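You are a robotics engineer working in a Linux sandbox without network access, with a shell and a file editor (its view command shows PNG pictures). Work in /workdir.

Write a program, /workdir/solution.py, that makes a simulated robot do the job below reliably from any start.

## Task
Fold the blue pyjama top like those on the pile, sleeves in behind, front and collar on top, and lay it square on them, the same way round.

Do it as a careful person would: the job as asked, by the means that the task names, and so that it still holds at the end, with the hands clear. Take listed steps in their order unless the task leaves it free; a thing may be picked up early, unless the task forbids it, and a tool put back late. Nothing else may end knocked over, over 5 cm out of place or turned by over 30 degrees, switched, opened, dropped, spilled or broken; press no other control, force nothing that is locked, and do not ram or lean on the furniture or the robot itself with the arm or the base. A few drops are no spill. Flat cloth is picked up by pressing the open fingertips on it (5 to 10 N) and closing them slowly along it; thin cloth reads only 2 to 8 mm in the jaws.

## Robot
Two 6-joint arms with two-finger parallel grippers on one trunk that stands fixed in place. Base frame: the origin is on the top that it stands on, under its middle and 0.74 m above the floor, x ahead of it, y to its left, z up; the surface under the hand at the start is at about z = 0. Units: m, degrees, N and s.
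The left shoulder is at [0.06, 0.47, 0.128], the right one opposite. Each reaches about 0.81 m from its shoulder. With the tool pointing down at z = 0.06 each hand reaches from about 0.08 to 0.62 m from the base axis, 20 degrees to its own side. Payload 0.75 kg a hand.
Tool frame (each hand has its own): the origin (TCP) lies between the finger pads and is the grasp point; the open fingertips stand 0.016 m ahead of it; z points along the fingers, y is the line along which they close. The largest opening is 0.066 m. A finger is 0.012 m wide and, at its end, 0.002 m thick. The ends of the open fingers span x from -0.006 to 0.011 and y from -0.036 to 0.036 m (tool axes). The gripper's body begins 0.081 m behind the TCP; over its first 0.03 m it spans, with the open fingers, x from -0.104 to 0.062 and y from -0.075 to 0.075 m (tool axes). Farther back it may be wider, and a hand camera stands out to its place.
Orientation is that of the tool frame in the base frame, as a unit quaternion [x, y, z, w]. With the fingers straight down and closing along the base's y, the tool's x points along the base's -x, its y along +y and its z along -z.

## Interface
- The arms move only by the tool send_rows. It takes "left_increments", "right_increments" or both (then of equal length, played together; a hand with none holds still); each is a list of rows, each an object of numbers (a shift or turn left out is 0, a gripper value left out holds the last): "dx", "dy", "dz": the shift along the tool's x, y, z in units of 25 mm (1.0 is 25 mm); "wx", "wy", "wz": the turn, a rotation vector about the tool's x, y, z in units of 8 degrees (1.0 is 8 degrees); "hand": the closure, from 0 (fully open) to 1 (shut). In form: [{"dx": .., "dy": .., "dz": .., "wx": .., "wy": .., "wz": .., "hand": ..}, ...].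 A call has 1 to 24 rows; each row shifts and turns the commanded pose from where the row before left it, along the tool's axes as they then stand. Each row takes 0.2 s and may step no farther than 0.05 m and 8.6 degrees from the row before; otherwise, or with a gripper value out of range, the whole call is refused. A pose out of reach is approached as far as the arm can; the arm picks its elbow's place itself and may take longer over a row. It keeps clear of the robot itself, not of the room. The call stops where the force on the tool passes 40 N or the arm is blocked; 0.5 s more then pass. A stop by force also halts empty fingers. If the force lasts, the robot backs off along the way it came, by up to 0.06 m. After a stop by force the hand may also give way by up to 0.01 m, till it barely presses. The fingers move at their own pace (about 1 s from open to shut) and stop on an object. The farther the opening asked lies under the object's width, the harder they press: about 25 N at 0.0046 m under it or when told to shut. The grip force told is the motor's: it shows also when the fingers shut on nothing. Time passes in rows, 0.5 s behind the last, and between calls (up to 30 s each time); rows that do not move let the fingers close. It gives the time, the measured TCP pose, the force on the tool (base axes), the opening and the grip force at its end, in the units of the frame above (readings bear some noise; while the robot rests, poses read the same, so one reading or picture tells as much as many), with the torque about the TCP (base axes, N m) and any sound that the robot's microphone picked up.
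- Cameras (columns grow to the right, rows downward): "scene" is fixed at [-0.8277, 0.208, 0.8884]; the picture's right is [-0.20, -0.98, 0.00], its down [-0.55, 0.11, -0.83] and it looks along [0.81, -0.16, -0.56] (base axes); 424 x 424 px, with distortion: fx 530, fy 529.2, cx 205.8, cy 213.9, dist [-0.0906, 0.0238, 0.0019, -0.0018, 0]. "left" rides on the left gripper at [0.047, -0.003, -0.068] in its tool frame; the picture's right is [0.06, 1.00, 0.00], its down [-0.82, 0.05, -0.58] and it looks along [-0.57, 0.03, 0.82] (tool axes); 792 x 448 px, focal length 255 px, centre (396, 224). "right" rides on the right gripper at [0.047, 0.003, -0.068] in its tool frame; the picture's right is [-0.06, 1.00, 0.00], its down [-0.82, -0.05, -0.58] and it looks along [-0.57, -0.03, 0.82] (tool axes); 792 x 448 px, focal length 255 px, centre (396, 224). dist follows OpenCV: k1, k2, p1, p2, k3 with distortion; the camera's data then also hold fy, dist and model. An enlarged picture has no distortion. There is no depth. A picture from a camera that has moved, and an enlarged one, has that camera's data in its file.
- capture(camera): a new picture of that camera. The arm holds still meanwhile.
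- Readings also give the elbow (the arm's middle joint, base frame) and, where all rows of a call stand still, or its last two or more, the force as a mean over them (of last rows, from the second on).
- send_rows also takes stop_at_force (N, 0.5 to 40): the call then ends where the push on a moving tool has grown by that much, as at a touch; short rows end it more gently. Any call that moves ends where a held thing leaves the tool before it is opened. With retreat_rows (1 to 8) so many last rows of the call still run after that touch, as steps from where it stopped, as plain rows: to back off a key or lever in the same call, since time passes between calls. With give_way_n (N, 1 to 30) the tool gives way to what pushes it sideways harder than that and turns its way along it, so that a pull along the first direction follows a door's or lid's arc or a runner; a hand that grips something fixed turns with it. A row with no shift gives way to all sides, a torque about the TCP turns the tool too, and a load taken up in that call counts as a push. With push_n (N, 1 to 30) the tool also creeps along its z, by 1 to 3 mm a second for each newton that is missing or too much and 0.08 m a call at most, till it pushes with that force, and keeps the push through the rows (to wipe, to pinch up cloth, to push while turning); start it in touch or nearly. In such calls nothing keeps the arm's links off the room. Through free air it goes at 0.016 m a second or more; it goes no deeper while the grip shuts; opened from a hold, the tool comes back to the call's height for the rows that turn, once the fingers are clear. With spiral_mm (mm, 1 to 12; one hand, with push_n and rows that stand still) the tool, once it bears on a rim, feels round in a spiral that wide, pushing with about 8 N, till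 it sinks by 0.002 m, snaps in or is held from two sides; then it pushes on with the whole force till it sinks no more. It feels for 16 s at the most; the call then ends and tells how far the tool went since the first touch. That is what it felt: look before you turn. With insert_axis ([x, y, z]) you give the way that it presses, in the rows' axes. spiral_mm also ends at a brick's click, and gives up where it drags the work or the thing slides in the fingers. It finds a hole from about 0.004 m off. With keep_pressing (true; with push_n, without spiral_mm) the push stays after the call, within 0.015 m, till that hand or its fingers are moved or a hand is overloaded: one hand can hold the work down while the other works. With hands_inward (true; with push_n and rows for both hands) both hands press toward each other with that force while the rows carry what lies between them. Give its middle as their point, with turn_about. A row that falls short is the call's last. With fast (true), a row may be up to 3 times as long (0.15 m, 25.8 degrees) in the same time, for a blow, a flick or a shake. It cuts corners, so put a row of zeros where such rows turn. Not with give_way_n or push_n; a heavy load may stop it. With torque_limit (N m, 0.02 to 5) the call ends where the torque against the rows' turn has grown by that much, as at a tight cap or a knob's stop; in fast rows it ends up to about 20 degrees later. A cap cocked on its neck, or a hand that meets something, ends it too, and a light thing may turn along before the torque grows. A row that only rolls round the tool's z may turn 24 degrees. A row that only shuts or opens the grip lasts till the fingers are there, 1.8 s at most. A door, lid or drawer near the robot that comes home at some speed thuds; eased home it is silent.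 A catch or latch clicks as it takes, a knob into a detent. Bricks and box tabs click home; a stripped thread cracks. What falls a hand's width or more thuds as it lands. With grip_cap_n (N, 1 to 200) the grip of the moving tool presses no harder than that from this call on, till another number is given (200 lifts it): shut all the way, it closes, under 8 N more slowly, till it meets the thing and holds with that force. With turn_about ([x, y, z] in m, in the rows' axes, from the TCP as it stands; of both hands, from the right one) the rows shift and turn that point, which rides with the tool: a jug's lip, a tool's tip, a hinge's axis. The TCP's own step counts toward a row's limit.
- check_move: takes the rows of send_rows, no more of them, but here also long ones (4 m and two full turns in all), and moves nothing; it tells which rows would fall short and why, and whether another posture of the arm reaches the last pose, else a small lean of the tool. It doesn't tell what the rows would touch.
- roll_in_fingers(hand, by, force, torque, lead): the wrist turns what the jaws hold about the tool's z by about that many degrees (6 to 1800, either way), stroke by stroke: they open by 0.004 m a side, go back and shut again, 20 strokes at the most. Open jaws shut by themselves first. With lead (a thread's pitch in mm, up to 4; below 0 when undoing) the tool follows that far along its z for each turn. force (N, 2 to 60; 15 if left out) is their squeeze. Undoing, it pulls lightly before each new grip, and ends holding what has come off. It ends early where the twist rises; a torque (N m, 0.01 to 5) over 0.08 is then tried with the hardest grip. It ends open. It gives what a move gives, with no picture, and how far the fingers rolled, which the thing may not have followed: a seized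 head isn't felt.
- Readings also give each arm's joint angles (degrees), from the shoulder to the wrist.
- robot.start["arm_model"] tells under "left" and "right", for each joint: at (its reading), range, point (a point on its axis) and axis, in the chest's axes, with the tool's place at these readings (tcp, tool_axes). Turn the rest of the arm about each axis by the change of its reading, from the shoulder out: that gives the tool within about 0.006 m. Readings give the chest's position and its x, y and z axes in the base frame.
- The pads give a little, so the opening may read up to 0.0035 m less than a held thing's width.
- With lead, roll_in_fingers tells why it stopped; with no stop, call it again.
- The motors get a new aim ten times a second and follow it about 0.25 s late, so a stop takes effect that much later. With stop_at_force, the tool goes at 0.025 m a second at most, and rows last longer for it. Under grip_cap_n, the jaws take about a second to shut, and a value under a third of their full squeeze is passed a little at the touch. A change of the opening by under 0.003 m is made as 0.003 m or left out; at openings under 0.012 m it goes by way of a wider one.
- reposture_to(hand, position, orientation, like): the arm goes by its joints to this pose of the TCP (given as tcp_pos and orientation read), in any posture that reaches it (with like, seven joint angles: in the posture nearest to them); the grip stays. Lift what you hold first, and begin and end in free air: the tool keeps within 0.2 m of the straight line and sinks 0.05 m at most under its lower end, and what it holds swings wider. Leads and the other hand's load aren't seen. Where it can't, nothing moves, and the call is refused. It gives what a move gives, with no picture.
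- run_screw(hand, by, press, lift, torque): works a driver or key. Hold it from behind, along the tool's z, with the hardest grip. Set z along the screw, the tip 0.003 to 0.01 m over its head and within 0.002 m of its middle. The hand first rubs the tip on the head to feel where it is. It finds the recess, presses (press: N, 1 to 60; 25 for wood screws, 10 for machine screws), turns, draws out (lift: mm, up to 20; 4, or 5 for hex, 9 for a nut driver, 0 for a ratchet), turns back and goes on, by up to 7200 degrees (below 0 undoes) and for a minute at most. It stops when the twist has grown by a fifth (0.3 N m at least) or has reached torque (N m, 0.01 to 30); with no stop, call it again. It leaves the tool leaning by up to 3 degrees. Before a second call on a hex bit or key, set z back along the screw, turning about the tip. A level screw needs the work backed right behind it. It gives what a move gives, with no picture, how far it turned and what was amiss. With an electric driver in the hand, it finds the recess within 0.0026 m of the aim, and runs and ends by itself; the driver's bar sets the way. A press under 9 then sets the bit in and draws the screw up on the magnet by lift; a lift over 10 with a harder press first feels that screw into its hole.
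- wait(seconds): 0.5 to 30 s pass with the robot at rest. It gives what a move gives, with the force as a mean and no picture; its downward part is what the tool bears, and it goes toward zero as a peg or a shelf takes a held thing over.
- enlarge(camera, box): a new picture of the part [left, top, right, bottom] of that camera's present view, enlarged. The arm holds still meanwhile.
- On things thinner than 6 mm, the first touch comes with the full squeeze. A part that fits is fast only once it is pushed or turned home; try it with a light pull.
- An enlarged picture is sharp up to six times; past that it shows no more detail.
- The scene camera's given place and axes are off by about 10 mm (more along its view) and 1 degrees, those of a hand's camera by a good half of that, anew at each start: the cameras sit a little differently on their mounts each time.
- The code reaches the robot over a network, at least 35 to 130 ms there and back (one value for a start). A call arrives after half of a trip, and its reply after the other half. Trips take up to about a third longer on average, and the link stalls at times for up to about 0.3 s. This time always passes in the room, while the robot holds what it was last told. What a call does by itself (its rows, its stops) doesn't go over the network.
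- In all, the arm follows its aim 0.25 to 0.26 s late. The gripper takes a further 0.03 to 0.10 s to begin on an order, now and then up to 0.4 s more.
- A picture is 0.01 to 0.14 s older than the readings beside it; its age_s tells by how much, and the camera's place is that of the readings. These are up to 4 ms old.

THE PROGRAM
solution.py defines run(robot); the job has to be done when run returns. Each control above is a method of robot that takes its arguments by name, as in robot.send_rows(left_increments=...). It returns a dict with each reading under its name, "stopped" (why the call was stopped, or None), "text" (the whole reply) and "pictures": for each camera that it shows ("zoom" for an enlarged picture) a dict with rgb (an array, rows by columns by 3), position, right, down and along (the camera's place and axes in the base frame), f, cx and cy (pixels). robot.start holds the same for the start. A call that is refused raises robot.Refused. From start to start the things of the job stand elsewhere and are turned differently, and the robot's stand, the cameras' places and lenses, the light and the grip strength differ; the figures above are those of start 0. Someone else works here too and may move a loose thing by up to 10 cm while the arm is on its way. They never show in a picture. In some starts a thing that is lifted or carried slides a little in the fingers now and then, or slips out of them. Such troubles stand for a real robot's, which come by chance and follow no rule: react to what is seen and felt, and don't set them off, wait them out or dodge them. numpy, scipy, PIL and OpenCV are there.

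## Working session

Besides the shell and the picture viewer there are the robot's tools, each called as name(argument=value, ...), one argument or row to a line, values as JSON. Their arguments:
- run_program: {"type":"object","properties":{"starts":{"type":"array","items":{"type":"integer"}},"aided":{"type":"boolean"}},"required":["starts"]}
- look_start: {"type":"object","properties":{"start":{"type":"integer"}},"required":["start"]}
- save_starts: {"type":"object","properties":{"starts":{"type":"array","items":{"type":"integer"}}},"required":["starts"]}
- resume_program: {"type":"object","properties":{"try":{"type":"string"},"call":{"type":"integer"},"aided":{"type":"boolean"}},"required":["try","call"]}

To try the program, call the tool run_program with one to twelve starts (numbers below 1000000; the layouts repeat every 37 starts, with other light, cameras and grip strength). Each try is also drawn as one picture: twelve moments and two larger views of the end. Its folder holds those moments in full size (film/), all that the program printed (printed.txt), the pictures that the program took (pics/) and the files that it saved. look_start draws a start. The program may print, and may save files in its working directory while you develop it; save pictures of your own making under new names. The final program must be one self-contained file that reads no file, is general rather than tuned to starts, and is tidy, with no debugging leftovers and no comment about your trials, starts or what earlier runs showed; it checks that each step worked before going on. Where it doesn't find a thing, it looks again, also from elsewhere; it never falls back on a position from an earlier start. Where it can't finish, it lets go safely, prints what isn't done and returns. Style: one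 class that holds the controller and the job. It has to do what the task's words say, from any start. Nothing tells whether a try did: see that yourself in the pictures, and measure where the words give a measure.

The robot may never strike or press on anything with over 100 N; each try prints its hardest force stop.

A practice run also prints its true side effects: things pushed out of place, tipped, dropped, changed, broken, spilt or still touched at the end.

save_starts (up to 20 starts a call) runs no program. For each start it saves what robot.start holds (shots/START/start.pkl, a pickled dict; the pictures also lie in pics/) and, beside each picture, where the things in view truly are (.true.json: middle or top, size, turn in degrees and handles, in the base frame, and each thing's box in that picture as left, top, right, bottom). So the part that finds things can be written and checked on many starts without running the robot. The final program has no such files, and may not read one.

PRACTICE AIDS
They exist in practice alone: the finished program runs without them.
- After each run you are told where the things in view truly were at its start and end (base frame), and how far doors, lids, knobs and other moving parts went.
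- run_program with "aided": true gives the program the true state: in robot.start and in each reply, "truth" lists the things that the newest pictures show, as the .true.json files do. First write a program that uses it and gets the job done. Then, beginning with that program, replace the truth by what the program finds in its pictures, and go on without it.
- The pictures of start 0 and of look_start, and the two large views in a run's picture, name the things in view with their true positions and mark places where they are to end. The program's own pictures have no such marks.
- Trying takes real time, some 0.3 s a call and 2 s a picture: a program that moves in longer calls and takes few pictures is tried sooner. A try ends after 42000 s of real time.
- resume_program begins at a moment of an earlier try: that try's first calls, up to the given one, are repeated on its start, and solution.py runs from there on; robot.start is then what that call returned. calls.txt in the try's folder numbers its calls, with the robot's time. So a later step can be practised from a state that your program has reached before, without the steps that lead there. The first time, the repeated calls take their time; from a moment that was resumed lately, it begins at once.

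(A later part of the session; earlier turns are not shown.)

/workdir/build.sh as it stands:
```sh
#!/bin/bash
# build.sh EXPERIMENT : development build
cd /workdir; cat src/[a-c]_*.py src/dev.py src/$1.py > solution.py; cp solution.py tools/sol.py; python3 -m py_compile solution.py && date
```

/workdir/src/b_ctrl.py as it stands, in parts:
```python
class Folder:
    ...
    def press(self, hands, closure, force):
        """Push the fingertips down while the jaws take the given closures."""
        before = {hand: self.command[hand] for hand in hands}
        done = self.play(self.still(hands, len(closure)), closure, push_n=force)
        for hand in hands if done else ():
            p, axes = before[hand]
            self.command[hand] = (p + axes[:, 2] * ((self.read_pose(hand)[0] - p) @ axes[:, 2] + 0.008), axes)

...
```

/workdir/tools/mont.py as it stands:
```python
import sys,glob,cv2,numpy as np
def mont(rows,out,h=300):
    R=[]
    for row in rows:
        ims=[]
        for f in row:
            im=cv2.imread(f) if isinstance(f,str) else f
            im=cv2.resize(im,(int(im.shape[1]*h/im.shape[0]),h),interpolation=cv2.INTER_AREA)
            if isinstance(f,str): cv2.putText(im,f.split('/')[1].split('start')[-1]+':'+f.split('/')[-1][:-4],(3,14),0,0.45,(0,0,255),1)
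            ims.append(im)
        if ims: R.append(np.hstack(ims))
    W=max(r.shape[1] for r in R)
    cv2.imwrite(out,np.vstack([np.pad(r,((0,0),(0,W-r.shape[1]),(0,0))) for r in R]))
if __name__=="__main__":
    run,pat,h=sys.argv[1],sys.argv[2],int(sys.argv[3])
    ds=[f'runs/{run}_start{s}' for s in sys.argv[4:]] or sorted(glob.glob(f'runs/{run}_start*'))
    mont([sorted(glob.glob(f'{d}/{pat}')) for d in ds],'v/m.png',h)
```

run_program(
  starts=[0,10,16,24,34,19,1,29,31,27,9,14],
  aided=true,
)

```text
start 0: the program ran to its end; ended at 84 s after 92 calls; force stops 0; side effects: none; picture: runs/008_start0/film.png
truly, at the start (base frame, m): blue pyjama top middle [0.176, 0.142, 0.028], its own corners (two of the hem, then the upper outer ends) [[0.2, 0.235, 0.004], [0.214, 0.025, 0.002], [0.168, 0.127, 0.001], [0.153, 0.139, 0.001]], the middle of its top edge [0.245, 0.11, 0.002], 16% lying open; dial middle [0.548, -0.64, 0.048], turned to 0.0 degrees (shut 0.0, open 355.0); kitchen timer middle [0.548, -0.64, 0.017], turned -105.0 degrees; folded pink pyjama top middle [0.159, -0.26, 0.039], turned -100.0 degrees; folded green pyjama top middle [0.171, -0.25, 0.013], turned -103.0 degrees
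truly, at the end (base frame, m): blue pyjama top middle [0.402, 0.055, 0.009], its own corners (two of the hem, then the upper outer ends) [[0.514, 0.407, 0.016], [0.507, -0.291, 0.002], [0.348, -0.102, 0.001], [0.331, 0.205, 0.001]], the middle of its top edge [0.317, 0.047, 0.002], 58% lying open; folded pink pyjama top middle [0.159, -0.26, 0.039], turned -100.0 degrees; folded green pyjama top middle [0.171, -0.25, 0.013], turned -103.0 degrees
truly, parts that move: dial turns from 0 (shut) to 355 (open) degrees: 0 at the start, 0 to 0 on the way, 0 at the end

start 10: the program ran to its end; ended at 88 s after 93 calls; force stops 0; side effects: none; picture: runs/008_start10/film.png
truly, at the start (base frame, m): blue pyjama top middle [0.174, 0.05, 0.028], its own corners (two of the hem, then the upper outer ends) [[0.204, 0.141, 0.004], [0.205, -0.069, 0.002], [0.165, 0.035, 0.001], [0.151, 0.049, 0.001]], the middle of its top edge [0.241, 0.014, 0.002], 16% lying open; dial middle [0.548, -0.64, 0.048], turned to 0.0 degrees (shut 0.0, open 355.0); kitchen timer middle [0.548, -0.64, 0.017], turned -105.0 degrees; folded pink pyjama top middle [0.206, -0.266, 0.039], turned -61.0 degrees; folded green pyjama top middle [0.199, -0.246, 0.013], turned -64.0 degrees
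truly, at the end (base frame, m): blue pyjama top middle [0.416, 0.031, 0.009], its own corners (two of the hem, then the upper outer ends) [[0.539, 0.42, 0.019], [0.519, -0.32, 0.004], [0.339, -0.135, 0.01], [0.332, 0.176, 0.005]], the middle of its top edge [0.346, 0.018, 0.008], 55% lying open; folded pink pyjama top middle [0.206, -0.266, 0.039], turned -61.0 degrees; folded green pyjama top middle [0.199, -0.246, 0.013], turned -64.0 degrees
truly, parts that move: dial turns from 0 (shut) to 355 (open) degrees: 0 at the start, 0 to 0 on the way, 0 at the end

start 16: the program ran to its end; ended at 90 s after 93 calls; force stops 0; side effects: none; picture: runs/008_start16/film.png
truly, at the start (base frame, m): blue pyjama top middle [0.157, 0.157, 0.028], its own corners (two of the hem, then the upper outer ends) [[0.205, 0.239, 0.004], [0.162, 0.034, 0.002], [0.145, 0.144, 0.001], [0.134, 0.16, 0.001]], the middle of its top edge [0.215, 0.107, 0.002], 16% lying open; dial middle [0.548, -0.54, 0.048], turned to 0.0 degrees (shut 0.0, open 355.0); kitchen timer middle [0.548, -0.54, 0.017], turned -105.0 degrees; folded pink pyjama top middle [0.234, -0.289, 0.039], turned -92.0 degrees; folded green pyjama top middle [0.24, -0.276, 0.013], turned -95.0 degrees
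truly, at the end (base frame, m): blue pyjama top middle [0.436, 0.032, 0.007], its own corners (two of the hem, then the upper outer ends) [[0.533, 0.442, 0.012], [0.517, -0.345, 0.004], [0.364, -0.13, 0.001], [0.36, 0.179, 0.003]], the middle of its top edge [0.37, 0.02, 0.001], 60% lying open; folded pink pyjama top middle [0.234, -0.289, 0.039], turned -92.0 degrees; folded green pyjama top middle [0.24, -0.276, 0.013], turned -95.0 degrees
truly, parts that move: dial turns from 0 (shut) to 355 (open) degrees: 0 at the start, 0 to 0 on the way, 0 at the end

start 24: the program ran to its end; ended at 89 s after 93 calls; force stops 0; side effects: none; picture: runs/008_start24/film.png
truly, at the start (base frame, m): blue pyjama top middle [0.176, 0.076, 0.028], its own corners (two of the hem, then the upper outer ends) [[0.178, 0.172, 0.004], [0.24, -0.028, 0.002], [0.171, 0.06, 0.001], [0.154, 0.068, 0.001]], the middle of its top edge [0.25, 0.061, 0.002], 15% lying open; dial middle [0.548, -0.64, 0.048], turned to 0.0 degrees (shut 0.0, open 355.0); kitchen timer middle [0.548, -0.64, 0.017], turned -105.0 degrees; folded pink pyjama top middle [0.255, -0.26, 0.039], turned -111.0 degrees; folded green pyjama top middle [0.269, -0.253, 0.013], turned -114.0 degrees
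truly, at the end (base frame, m): blue pyjama top middle [0.39, 0.029, 0.012], its own corners (two of the hem, then the upper outer ends) [[0.531, 0.411, 0.014], [0.517, -0.304, 0.005], [0.343, -0.132, 0.001], [0.339, 0.175, 0.001]], the middle of its top edge [0.316, 0.011, 0.001], 54% lying open; folded pink pyjama top middle [0.255, -0.26, 0.039], turned -111.0 degrees; folded green pyjama top middle [0.269, -0.253, 0.013], turned -114.0 degrees
truly, parts that move: dial turns from 0 (shut) to 355 (open) degrees: 0 at the start, 0 to 0 on the way, 0 at the end

start 34: the program ran to its end; ended at 98 s after 93 calls; force stops 0; side effects: none; picture: runs/008_start34/film.png
truly, at the start (base frame, m): blue pyjama top middle [0.182, 0.174, 0.028], its own corners (two of the hem, then the upper outer ends) [[0.21, 0.266, 0.004], [0.215, 0.056, 0.002], [0.173, 0.159, 0.001], [0.159, 0.172, 0.001]], the middle of its top edge [0.25, 0.139, 0.002], 15% lying open; dial middle [0.548, -0.54, 0.048], turned to 0.0 degrees (shut 0.0, open 355.0); kitchen timer middle [0.548, -0.54, 0.017], turned -105.0 degrees; folded pink pyjama top middle [0.18, -0.26, 0.039], turned -104.0 degrees; folded green pyjama top middle [0.192, -0.251, 0.013], turned -107.0 degrees
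truly, at the end (base frame, m): blue pyjama top middle [0.41, 0.026, 0.008], its own corners (two of the hem, then the upper outer ends) [[0.529, 0.419, 0.026], [0.513, -0.331, 0.005], [0.358, -0.137, 0.001], [0.345, 0.172, 0.001]], the middle of its top edge [0.315, 0.014, 0.003], 62% lying open; folded pink pyjama top middle [0.18, -0.26, 0.039], turned -104.0 degrees; folded green pyjama top middle [0.192, -0.251, 0.013], turned -107.0 degrees
truly, parts that move: dial turns from 0 (shut) to 355 (open) degrees: 0 at the start, 0 to 0 on the way, 0 at the end

start 19: the program ran to its end; ended at 92 s after 93 calls; force stops 0; side effects: none; picture: runs/008_start19/film.png
truly, at the start (base frame, m): blue pyjama top middle [0.15, 0.179, 0.028], its own corners (two of the hem, then the upper outer ends) [[0.147, 0.275, 0.004], [0.218, 0.078, 0.002], [0.146, 0.162, 0.001], [0.128, 0.17, 0.001]], the middle of its top edge [0.225, 0.168, 0.002], 16% lying open; dial middle [0.548, -0.54, 0.048], turned to 0.0 degrees (shut 0.0, open 355.0); kitchen timer middle [0.548, -0.54, 0.017], turned -105.0 degrees; folded pink pyjama top middle [0.249, -0.24, 0.039], turned -124.0 degrees; folded green pyjama top middle [0.266, -0.238, 0.013], turned -126.0 degrees
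truly, at the end (base frame, m): blue pyjama top middle [0.411, 0.029, 0.008], its own corners (two of the hem, then the upper outer ends) [[0.526, 0.442, 0.008], [0.53, -0.323, 0.03], [0.332, -0.14, 0.011], [0.325, 0.175, 0.007]], the middle of its top edge [0.339, 0.016, 0.014], 55% lying open; folded pink pyjama top middle [0.249, -0.24, 0.039], turned -124.0 degrees; folded green pyjama top middle [0.266, -0.238, 0.013], turned -126.0 degrees
truly, parts that move: dial turns from 0 (shut) to 355 (open) degrees: 0 at the start, 0 to 0 on the way, 0 at the end

start 1: the program ran to its end; ended at 93 s after 94 calls; force stops 0; side effects: none; picture: runs/008_start1/film.png
truly, at the start (base frame, m): blue pyjama top middle [0.333, -0.177, 0.028], its own corners (two of the hem, then the upper outer ends) [[0.315, -0.271, 0.004], [0.288, -0.063, 0.002], [0.341, -0.161, 0.001], [0.356, -0.173, 0.001]], the middle of its top edge [0.262, -0.15, 0.002], 16% lying open; folded pink pyjama top middle [0.292, 0.268, 0.039], turned 69.0 degrees; folded green pyjama top middle [0.278, 0.261, 0.013], turned 66.0 degrees
truly, at the end (base frame, m): blue pyjama top middle [0.363, -0.056, 0.015], its own corners (two of the hem, then the upper outer ends) [[0.2, -0.42, 0.019], [0.216, 0.294, 0.062], [0.441, 0.115, 0.001], [0.437, -0.221, 0.001]], the middle of its top edge [0.488, -0.053, 0.002], 62% lying open; folded pink pyjama top middle [0.292, 0.268, 0.039], turned 69.0 degrees; folded green pyjama top middle [0.278, 0.261, 0.013], turned 66.0 degrees
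truly, parts that move: dial turns from 0 (shut) to 355 (open) degrees: 0 at the start, 0 to 0 on the way, 0 at the end

start 29: the program ran to its end; ended at 85 s after 93 calls; force stops 0; side effects: none; picture: runs/008_start29/film.png
truly, at the start (base frame, m): blue pyjama top middle [0.238, -0.116, 0.028], its own corners (two of the hem, then the upper outer ends) [[0.236, -0.212, 0.004], [0.174, -0.012, 0.002], [0.243, -0.1, 0.001], [0.26, -0.108, 0.001]], the middle of its top edge [0.164, -0.101, 0.002], 16% lying open; folded pink pyjama top middle [0.276, 0.182, 0.039], turned 84.0 degrees; folded green pyjama top middle [0.266, 0.17, 0.013], turned 82.0 degrees
truly, at the end (base frame, m): blue pyjama top middle [0.312, -0.059, 0.018], its own corners (two of the hem, then the upper outer ends) [[0.219, -0.437, 0.007], [0.217, 0.322, 0.007], [0.385, 0.087, 0.035], [0.346, -0.221, 0.003]], the middle of its top edge [0.412, -0.065, 0.002], 60% lying open; folded pink pyjama top middle [0.276, 0.182, 0.039], turned 84.0 degrees; folded green pyjama top middle [0.266, 0.17, 0.013], turned 82.0 degrees
truly, parts that move: dial turns from 0 (shut) to 355 (open) degrees: 0 at the start, 0 to 0 on the way, 0 at the end

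start 31: the program ran to its end; ended at 89 s after 93 calls; force stops 0; side effects: none; picture: runs/008_start31/film.png
truly, at the start (base frame, m): blue pyjama top middle [0.276, -0.093, 0.028], its own corners (two of the hem, then the upper outer ends) [[0.278, -0.189, 0.004], [0.209, 0.009, 0.002], [0.28, -0.077, 0.001], [0.298, -0.085, 0.001]], the middle of its top edge [0.201, -0.081, 0.002], 16% lying open; folded pink pyjama top middle [0.214, 0.238, 0.039], turned 64.0 degrees; folded green pyjama top middle [0.199, 0.233, 0.013], turned 62.0 degrees
truly, at the end (base frame, m): blue pyjama top middle [0.297, -0.057, 0.016], its own corners (two of the hem, then the upper outer ends) [[0.229, -0.421, 0.002], [0.208, 0.327, 0.054], [0.353, 0.097, 0.001], [0.318, -0.216, 0.001]], the middle of its top edge [0.384, -0.067, 0.002], 59% lying open; folded pink pyjama top middle [0.214, 0.238, 0.039], turned 64.0 degrees; folded green pyjama top middle [0.199, 0.233, 0.013], turned 62.0 degrees
truly, parts that move: dial turns from 0 (shut) to 355 (open) degrees: 0 at the start, 0 to 0 on the way, 0 at the end

start 27: the program ran to its end; ended at 90 s after 93 calls; force stops 0; side effects: none; picture: runs/008_start27/film.png
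truly, at the start (base frame, m): blue pyjama top middle [0.299, -0.121, 0.028], its own corners (two of the hem, then the upper outer ends) [[0.277, -0.214, 0.004], [0.259, -0.005, 0.002], [0.307, -0.106, 0.001], [0.322, -0.118, 0.001]], the middle of its top edge [0.229, -0.09, 0.002], 16% lying open; folded pink pyjama top middle [0.145, 0.207, 0.039], turned 60.0 degrees; folded green pyjama top middle [0.129, 0.203, 0.013], turned 57.0 degrees
truly, at the end (base frame, m): blue pyjama top middle [0.346, -0.064, 0.004], its own corners (two of the hem, then the upper outer ends) [[0.247, -0.423, 0.002], [0.262, 0.324, 0.016], [0.416, 0.101, 0.001], [0.419, -0.233, 0.001]], the middle of its top edge [0.464, -0.065, 0.002], 53% lying open; folded pink pyjama top middle [0.145, 0.207, 0.039], turned 60.0 degrees; folded green pyjama top middle [0.129, 0.203, 0.013], turned 57.0 degrees

start 9: the program ran to its end; ended at 86 s after 93 calls; force stops 0; side effects: none; picture: runs/008_start9/film.png
truly, at the start (base frame, m): blue pyjama top middle [0.273, -0.069, 0.028], its own corners (two of the hem, then the upper outer ends) [[0.263, -0.164, 0.004], [0.219, 0.041, 0.002], [0.279, -0.053, 0.001], [0.296, -0.063, 0.001]], the middle of its top edge [0.2, -0.048, 0.002], 16% lying open; folded pink pyjama top middle [0.197, 0.237, 0.039], turned 111.0 degrees; folded green pyjama top middle [0.208, 0.217, 0.013], turned 108.0 degrees
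truly, at the end (base frame, m): blue pyjama top middle [0.27, -0.067, 0.027], its own corners (two of the hem, then the upper outer ends) [[0.24, -0.166, 0.008], [0.253, 0.09, 0.005], [0.279, -0.053, 0.001], [0.296, -0.063, 0.001]], the middle of its top edge [0.2, -0.048, 0.002], 19% lying open; folded pink pyjama top middle [0.197, 0.237, 0.039], turned 111.0 degrees; folded green pyjama top middle [0.208, 0.217, 0.013], turned 108.0 degrees

start 14: the program ran to its end; ended at 86 s after 93 calls; force stops 0; side effects: none; picture: runs/008_start14/film.png
truly, at the start (base frame, m): blue pyjama top middle [0.293, -0.14, 0.028], its own corners (two of the hem, then the upper outer ends) [[0.278, -0.235, 0.004], [0.244, -0.028, 0.002], [0.3, -0.124, 0.001], [0.316, -0.135, 0.001]], the middle of its top edge [0.221, -0.115, 0.002], 16% lying open; folded pink pyjama top middle [0.256, 0.258, 0.039], turned 89.0 degrees; folded green pyjama top middle [0.252, 0.245, 0.013], turned 87.0 degrees
truly, at the end (base frame, m): blue pyjama top middle [0.284, -0.061, 0.016], its own corners (two of the hem, then the upper outer ends) [[0.228, -0.434, 0.011], [0.213, 0.332, 0.057], [0.337, 0.099, 0.001], [0.327, -0.223, 0.001]], the middle of its top edge [0.377, -0.063, 0.002], 61% lying open; folded pink pyjama top middle [0.256, 0.258, 0.039], turned 89.0 degrees; folded green pyjama top middle [0.252, 0.245, 0.013], turned 87.0 degrees
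```

```bash
cd /workdir
python3 tools/mont.py 008 's*.jpg' 250 1 29 31 14 0 16; grep "^\[\|#[0-9]* send\|Error" runs/008_start{29,9}/log.txt -h | cut -c1-200
```

```text
[cal] #73 t=54.9 wall=64 | l [0.33  0.524 0.361] e[0. 2. 1.] Fz0.9 g66.0 | r [ 0.307 -0.357  0.314] e[ 7.  3. -6.] Fz3.0 g66.0
[0.064 0.06  0.045 0.066 0.038 0.079 0.043 0.07  0.055 0.044 0.038 0.065 0.057] [ 0.275  0.183 85.582] [array([[300., 191.],
[heap] #76 t=57.1 wall=67 | l [0.252 0.11  0.297] e[ 2.  6. -3.] Fz-6.5 g66.0 | r [ 0.253 -0.336  0.298] e[ 3.  0. -2.] Fz1.5 g66.0
[pinched] #79 t=65.6 wall=238 | l [ 0.17  -0.022  0.019] e[-7.  1.  8.] Fz8.5 g5.3 | r [ 0.24  -0.202  0.023] e[7. 1. 8.] Fz8.5 g4.6
[w60] #81 t=70.0 wall=400 | l [0.329 0.246 0.493] e[-1. -4. -7.] Fz-6.1 g4.9 | r [ 0.328 -0.353  0.501] e[-2. -3.  1.] Fz-6.8 g4.4
[wide] #83 t=71.6 wall=452 | l [0.332 0.331 0.502] e[ 2. -4.  2.] Fz6.0 g4.9 | r [ 0.335 -0.436  0.5  ] e[ 5. -1. -0.] Fz5.0 g4.4
[shaken] #85 t=75.2 wall=559 | l [0.332 0.335 0.496] e[ 2. -0. -4.] Fz-8.4 g4.9 | r [ 0.325 -0.428  0.507] e[-5.  7.  7.] Fz-6.7 g4.4
[laid] #87 t=79.9 wall=730 | l [0.223 0.318 0.097] e[3. 3. 7.] Fz-0.2 g4.8 | r [ 0.228 -0.419  0.093] e[ 8. -4.  3.] Fz0.9 g4.4
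[end] #92 t=84.8 wall=782 | l [0.298 0.223 0.365] e[-2.  3.  5.] Fz-8.8 g65.5 | r [ 0.299 -0.321  0.362] e[-1. -1.  2.] Fz-5.5 g66.0
[end] #93 t=84.8 wall=782 | l [0.298 0.223 0.365] e[-2.  3.  5.] Fz-8.8 g65.5 | r [ 0.299 -0.321  0.362] e[-1. -1.  2.] Fz-5.5 g66.0
[cal] #73 t=55.8 wall=67 | l [0.329 0.527 0.356] e[ 1.  1. -4.] Fz0.7 g66.0 | r [ 0.298 -0.36   0.319] e[-2. -0. -1.] Fz-5.8 g66.0
[0.057 0.044 0.088 0.168 0.107 0.081 0.104 0.046 0.051 0.042 0.039 0.061 0.049 0.063 0.034 0.02 ] [  0.196   0.24  112.024] [array([[309., 183.],
[heap] #76 t=58.0 wall=70 | l [0.252 0.152 0.297] e[ 2.  1. -3.] Fz-4.8 g66.0 | r [ 0.254 -0.288  0.299] e[ 4.  1. -1.] Fz4.8 g66.0
   #79 send_rows ['push_n']: stopped in row 9 (left hand): the held thing left the tool; the commanded pose is now the measured one
[pinched] #79 t=65.5 wall=195 | l [0.223 0.035 0.018] e[0. 0. 0.] Fz1.1 g9.0 | r [ 0.266 -0.153  0.022] e[0. 0. 0.] Fz4.2 g13.5
[w60] #81 t=69.7 wall=272 | l [0.329 0.253 0.499] e[-1.  3. -1.] Fz-6.0 g11.4 | r [ 0.329 -0.353  0.497] e[-1. -3. -3.] Fz-7.0 g11.4
[wide] #83 t=71.4 wall=274 | l [0.332 0.336 0.498] e[ 2.  1. -2.] Fz5.7 g11.4 | r [ 0.332 -0.439  0.499] e[ 2. -4. -1.] Fz6.6 g11.4
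[shaken] #85 t=75.3 wall=278 | l [0.321 0.342 0.499] e[-9.  7. -1.] Fz-5.7 g11.4 | r [ 0.321 -0.438  0.497] e[-9. -3. -3.] Fz-7.0 g11.4
[laid] #87 t=80.2 wall=282 | l [0.221 0.313 0.09 ] e[ 1. -2.  0.] Fz0.0 g11.4 | r [ 0.222 -0.415  0.092] e[2. 0. 2.] Fz0.8 g11.4
[end] #92 t=85.1 wall=287 | l [0.298 0.224 0.362] e[-2.  4.  2.] Fz-6.6 g66.0 | r [ 0.297 -0.323  0.359] e[-3. -3. -1.] Fz-6.2 g66.0
[end] #93 t=85.1 wall=288 | l [0.298 0.224 0.362] e[-2.  4.  2.] Fz-6.6 g66.0 | r [ 0.297 -0.323  0.359] e[-3. -3. -1.] Fz-6.2 g66.0
```

View /workdir/v/m.png

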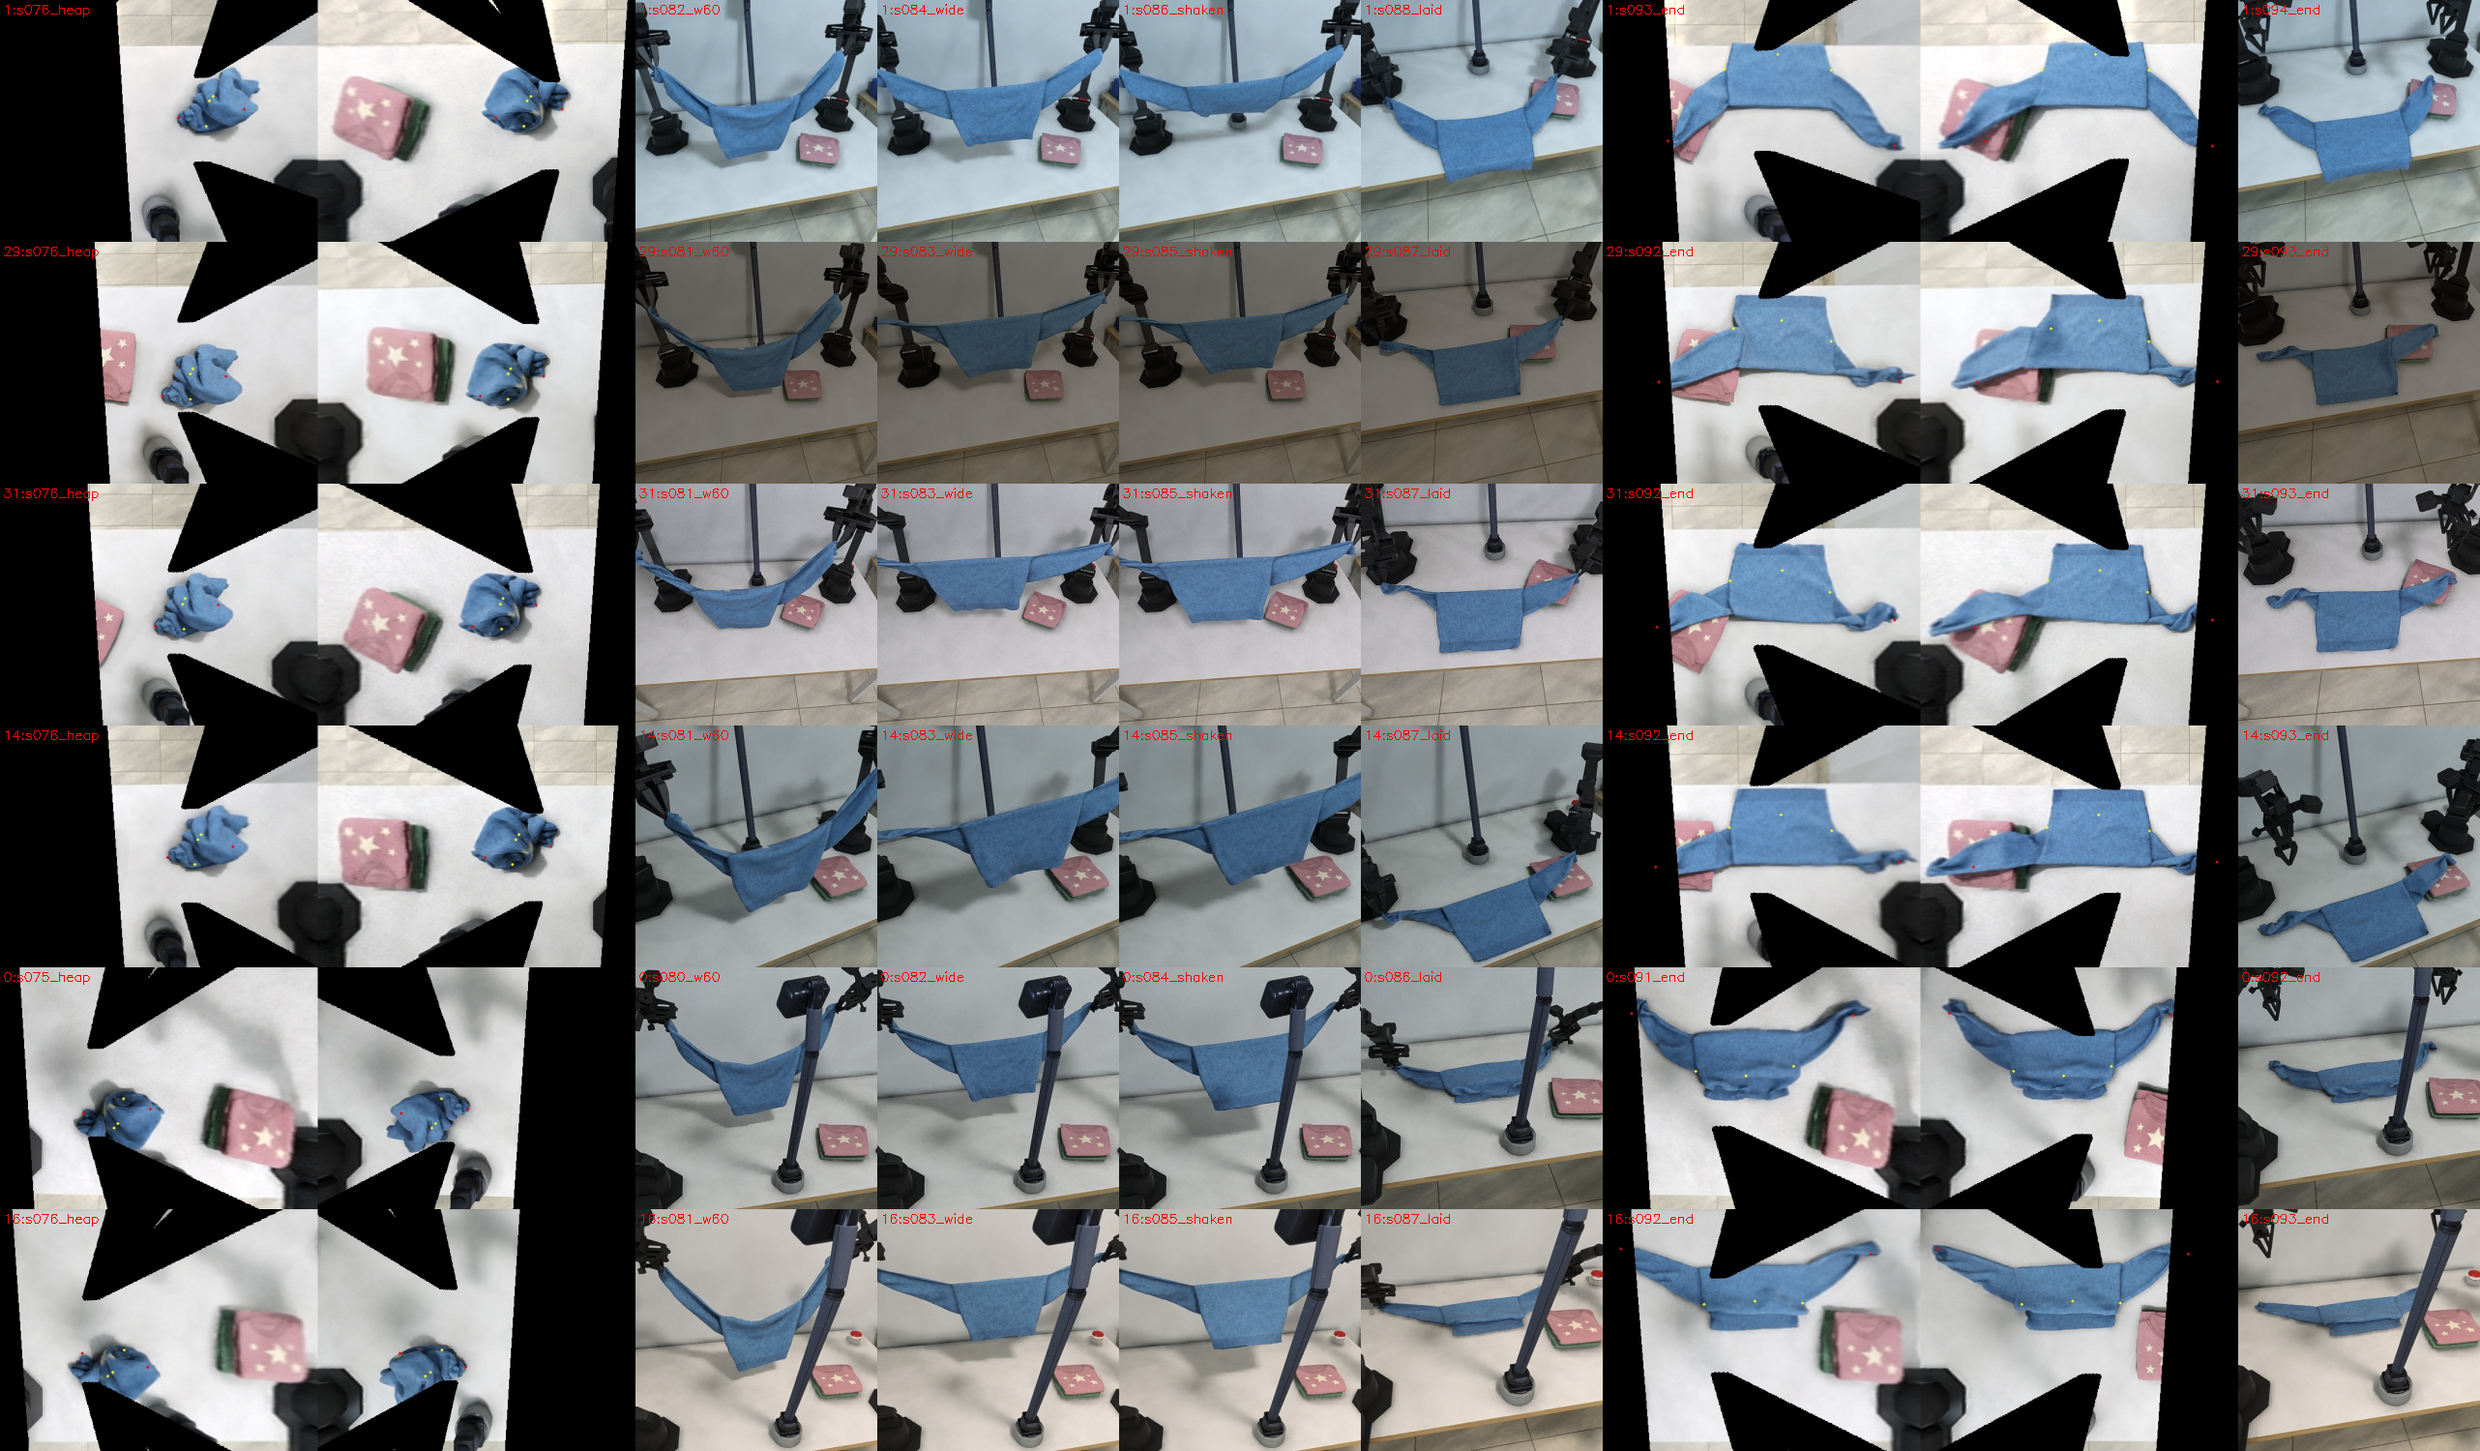

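```bash
cd /workdir && ls -la . src tools v | head -100 && cat build.sh
```

```text
.:
total 84
drwxr-xr-x 10 agent agent  4096 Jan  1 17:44 .
drwxr-xr-x 22 root  root   4096 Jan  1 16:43 ..
drwxr-xr-x  2 agent agent  4096 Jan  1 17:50 __pycache__
-rwxr-xr-x  1 agent agent   193 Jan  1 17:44 build.sh
drwxr-xr-x  2 agent agent  4096 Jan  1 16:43 pics
drwxr-xr-x 38 agent agent  4096 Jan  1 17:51 runs
drwxr-xr-x 39 agent agent  4096 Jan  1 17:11 shots
-rw-r--r--  1 agent agent 33659 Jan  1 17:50 solution.py
drwxr-xr-x  2 agent agent  4096 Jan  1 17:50 src
drwxr-xr-x  3 agent agent  4096 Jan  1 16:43 start0
drwxr-xr-x  2 agent agent  4096 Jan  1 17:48 tools
drwxr-xr-x  2 agent agent  4096 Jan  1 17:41 v

src:
total 52
drwxr-xr-x  2 agent agent  4096 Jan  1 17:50 .
drwxr-xr-x 10 agent agent  4096 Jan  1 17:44 ..
-rw-r--r--  1 agent agent  8512 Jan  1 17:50 a_head.py
-rw-r--r--  1 agent agent 19788 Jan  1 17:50 b_ctrl.py
-rw-r--r--  1 agent agent  3435 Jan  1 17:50 dev.py
-rw-r--r--  1 agent agent  1489 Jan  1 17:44 e4.py
-rw-r--r--  1 agent agent  1924 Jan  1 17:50 e5.py

tools:
total 196
drwxr-xr-x  2 agent agent  4096 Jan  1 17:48 .
drwxr-xr-x 10 agent agent  4096 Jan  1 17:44 ..
-rw-r--r--  1 agent agent  1367 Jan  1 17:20 cal.py
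-rw-r--r--  1 agent agent  1885 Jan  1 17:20 cal2.py
-rw-r--r--  1 agent agent  2401 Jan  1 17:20 cal3.py
-rw-r--r--  1 agent agent  3404 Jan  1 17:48 cal4.py
-rw-r--r--  1 agent agent 96903 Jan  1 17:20 caldata.pkl
-rw-r--r--  1 agent agent  3022 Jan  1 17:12 devlib.py
-rw-r--r--  1 agent agent  5435 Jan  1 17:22 dl.py
-rw-r--r--  1 agent agent  1214 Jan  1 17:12 e1.py
-rw-r--r--  1 agent agent  1710 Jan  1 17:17 e2.py
-rw-r--r--  1 agent agent  2046 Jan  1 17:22 e3.py
-rw-r--r--  1 agent agent  2413 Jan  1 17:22 kin.py
-rw-r--r--  1 agent agent   845 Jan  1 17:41 mont.py
-rw-r--r--  1 agent agent 33659 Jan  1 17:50 sol.py
-rw-r--r--  1 agent agent   819 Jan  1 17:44 t_tips.py
-rw-r--r--  1 agent agent  1008 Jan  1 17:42 tab.py

v:
total 13672
drwxr-xr-x  2 agent agent    4096 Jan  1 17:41 .
drwxr-xr-x 10 agent agent    4096 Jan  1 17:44 ..
-rw-r--r--  1 agent agent 4336450 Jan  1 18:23 m.png
-rw-r--r--  1 agent agent 3190357 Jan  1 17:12 m0.png
-rw-r--r--  1 agent agent 3075613 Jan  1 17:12 m1.png
-rw-r--r--  1 agent agent 3137471 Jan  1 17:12 m2.png
-rw-r--r--  1 agent agent  248147 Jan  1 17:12 m3.png
#!/bin/bash
# build.sh EXPERIMENT : development build
cd /workdir; cat src/[a-c]_*.py src/dev.py src/$1.py > solution.py; cp solution.py tools/sol.py; python3 -m py_compile solution.py && date
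```

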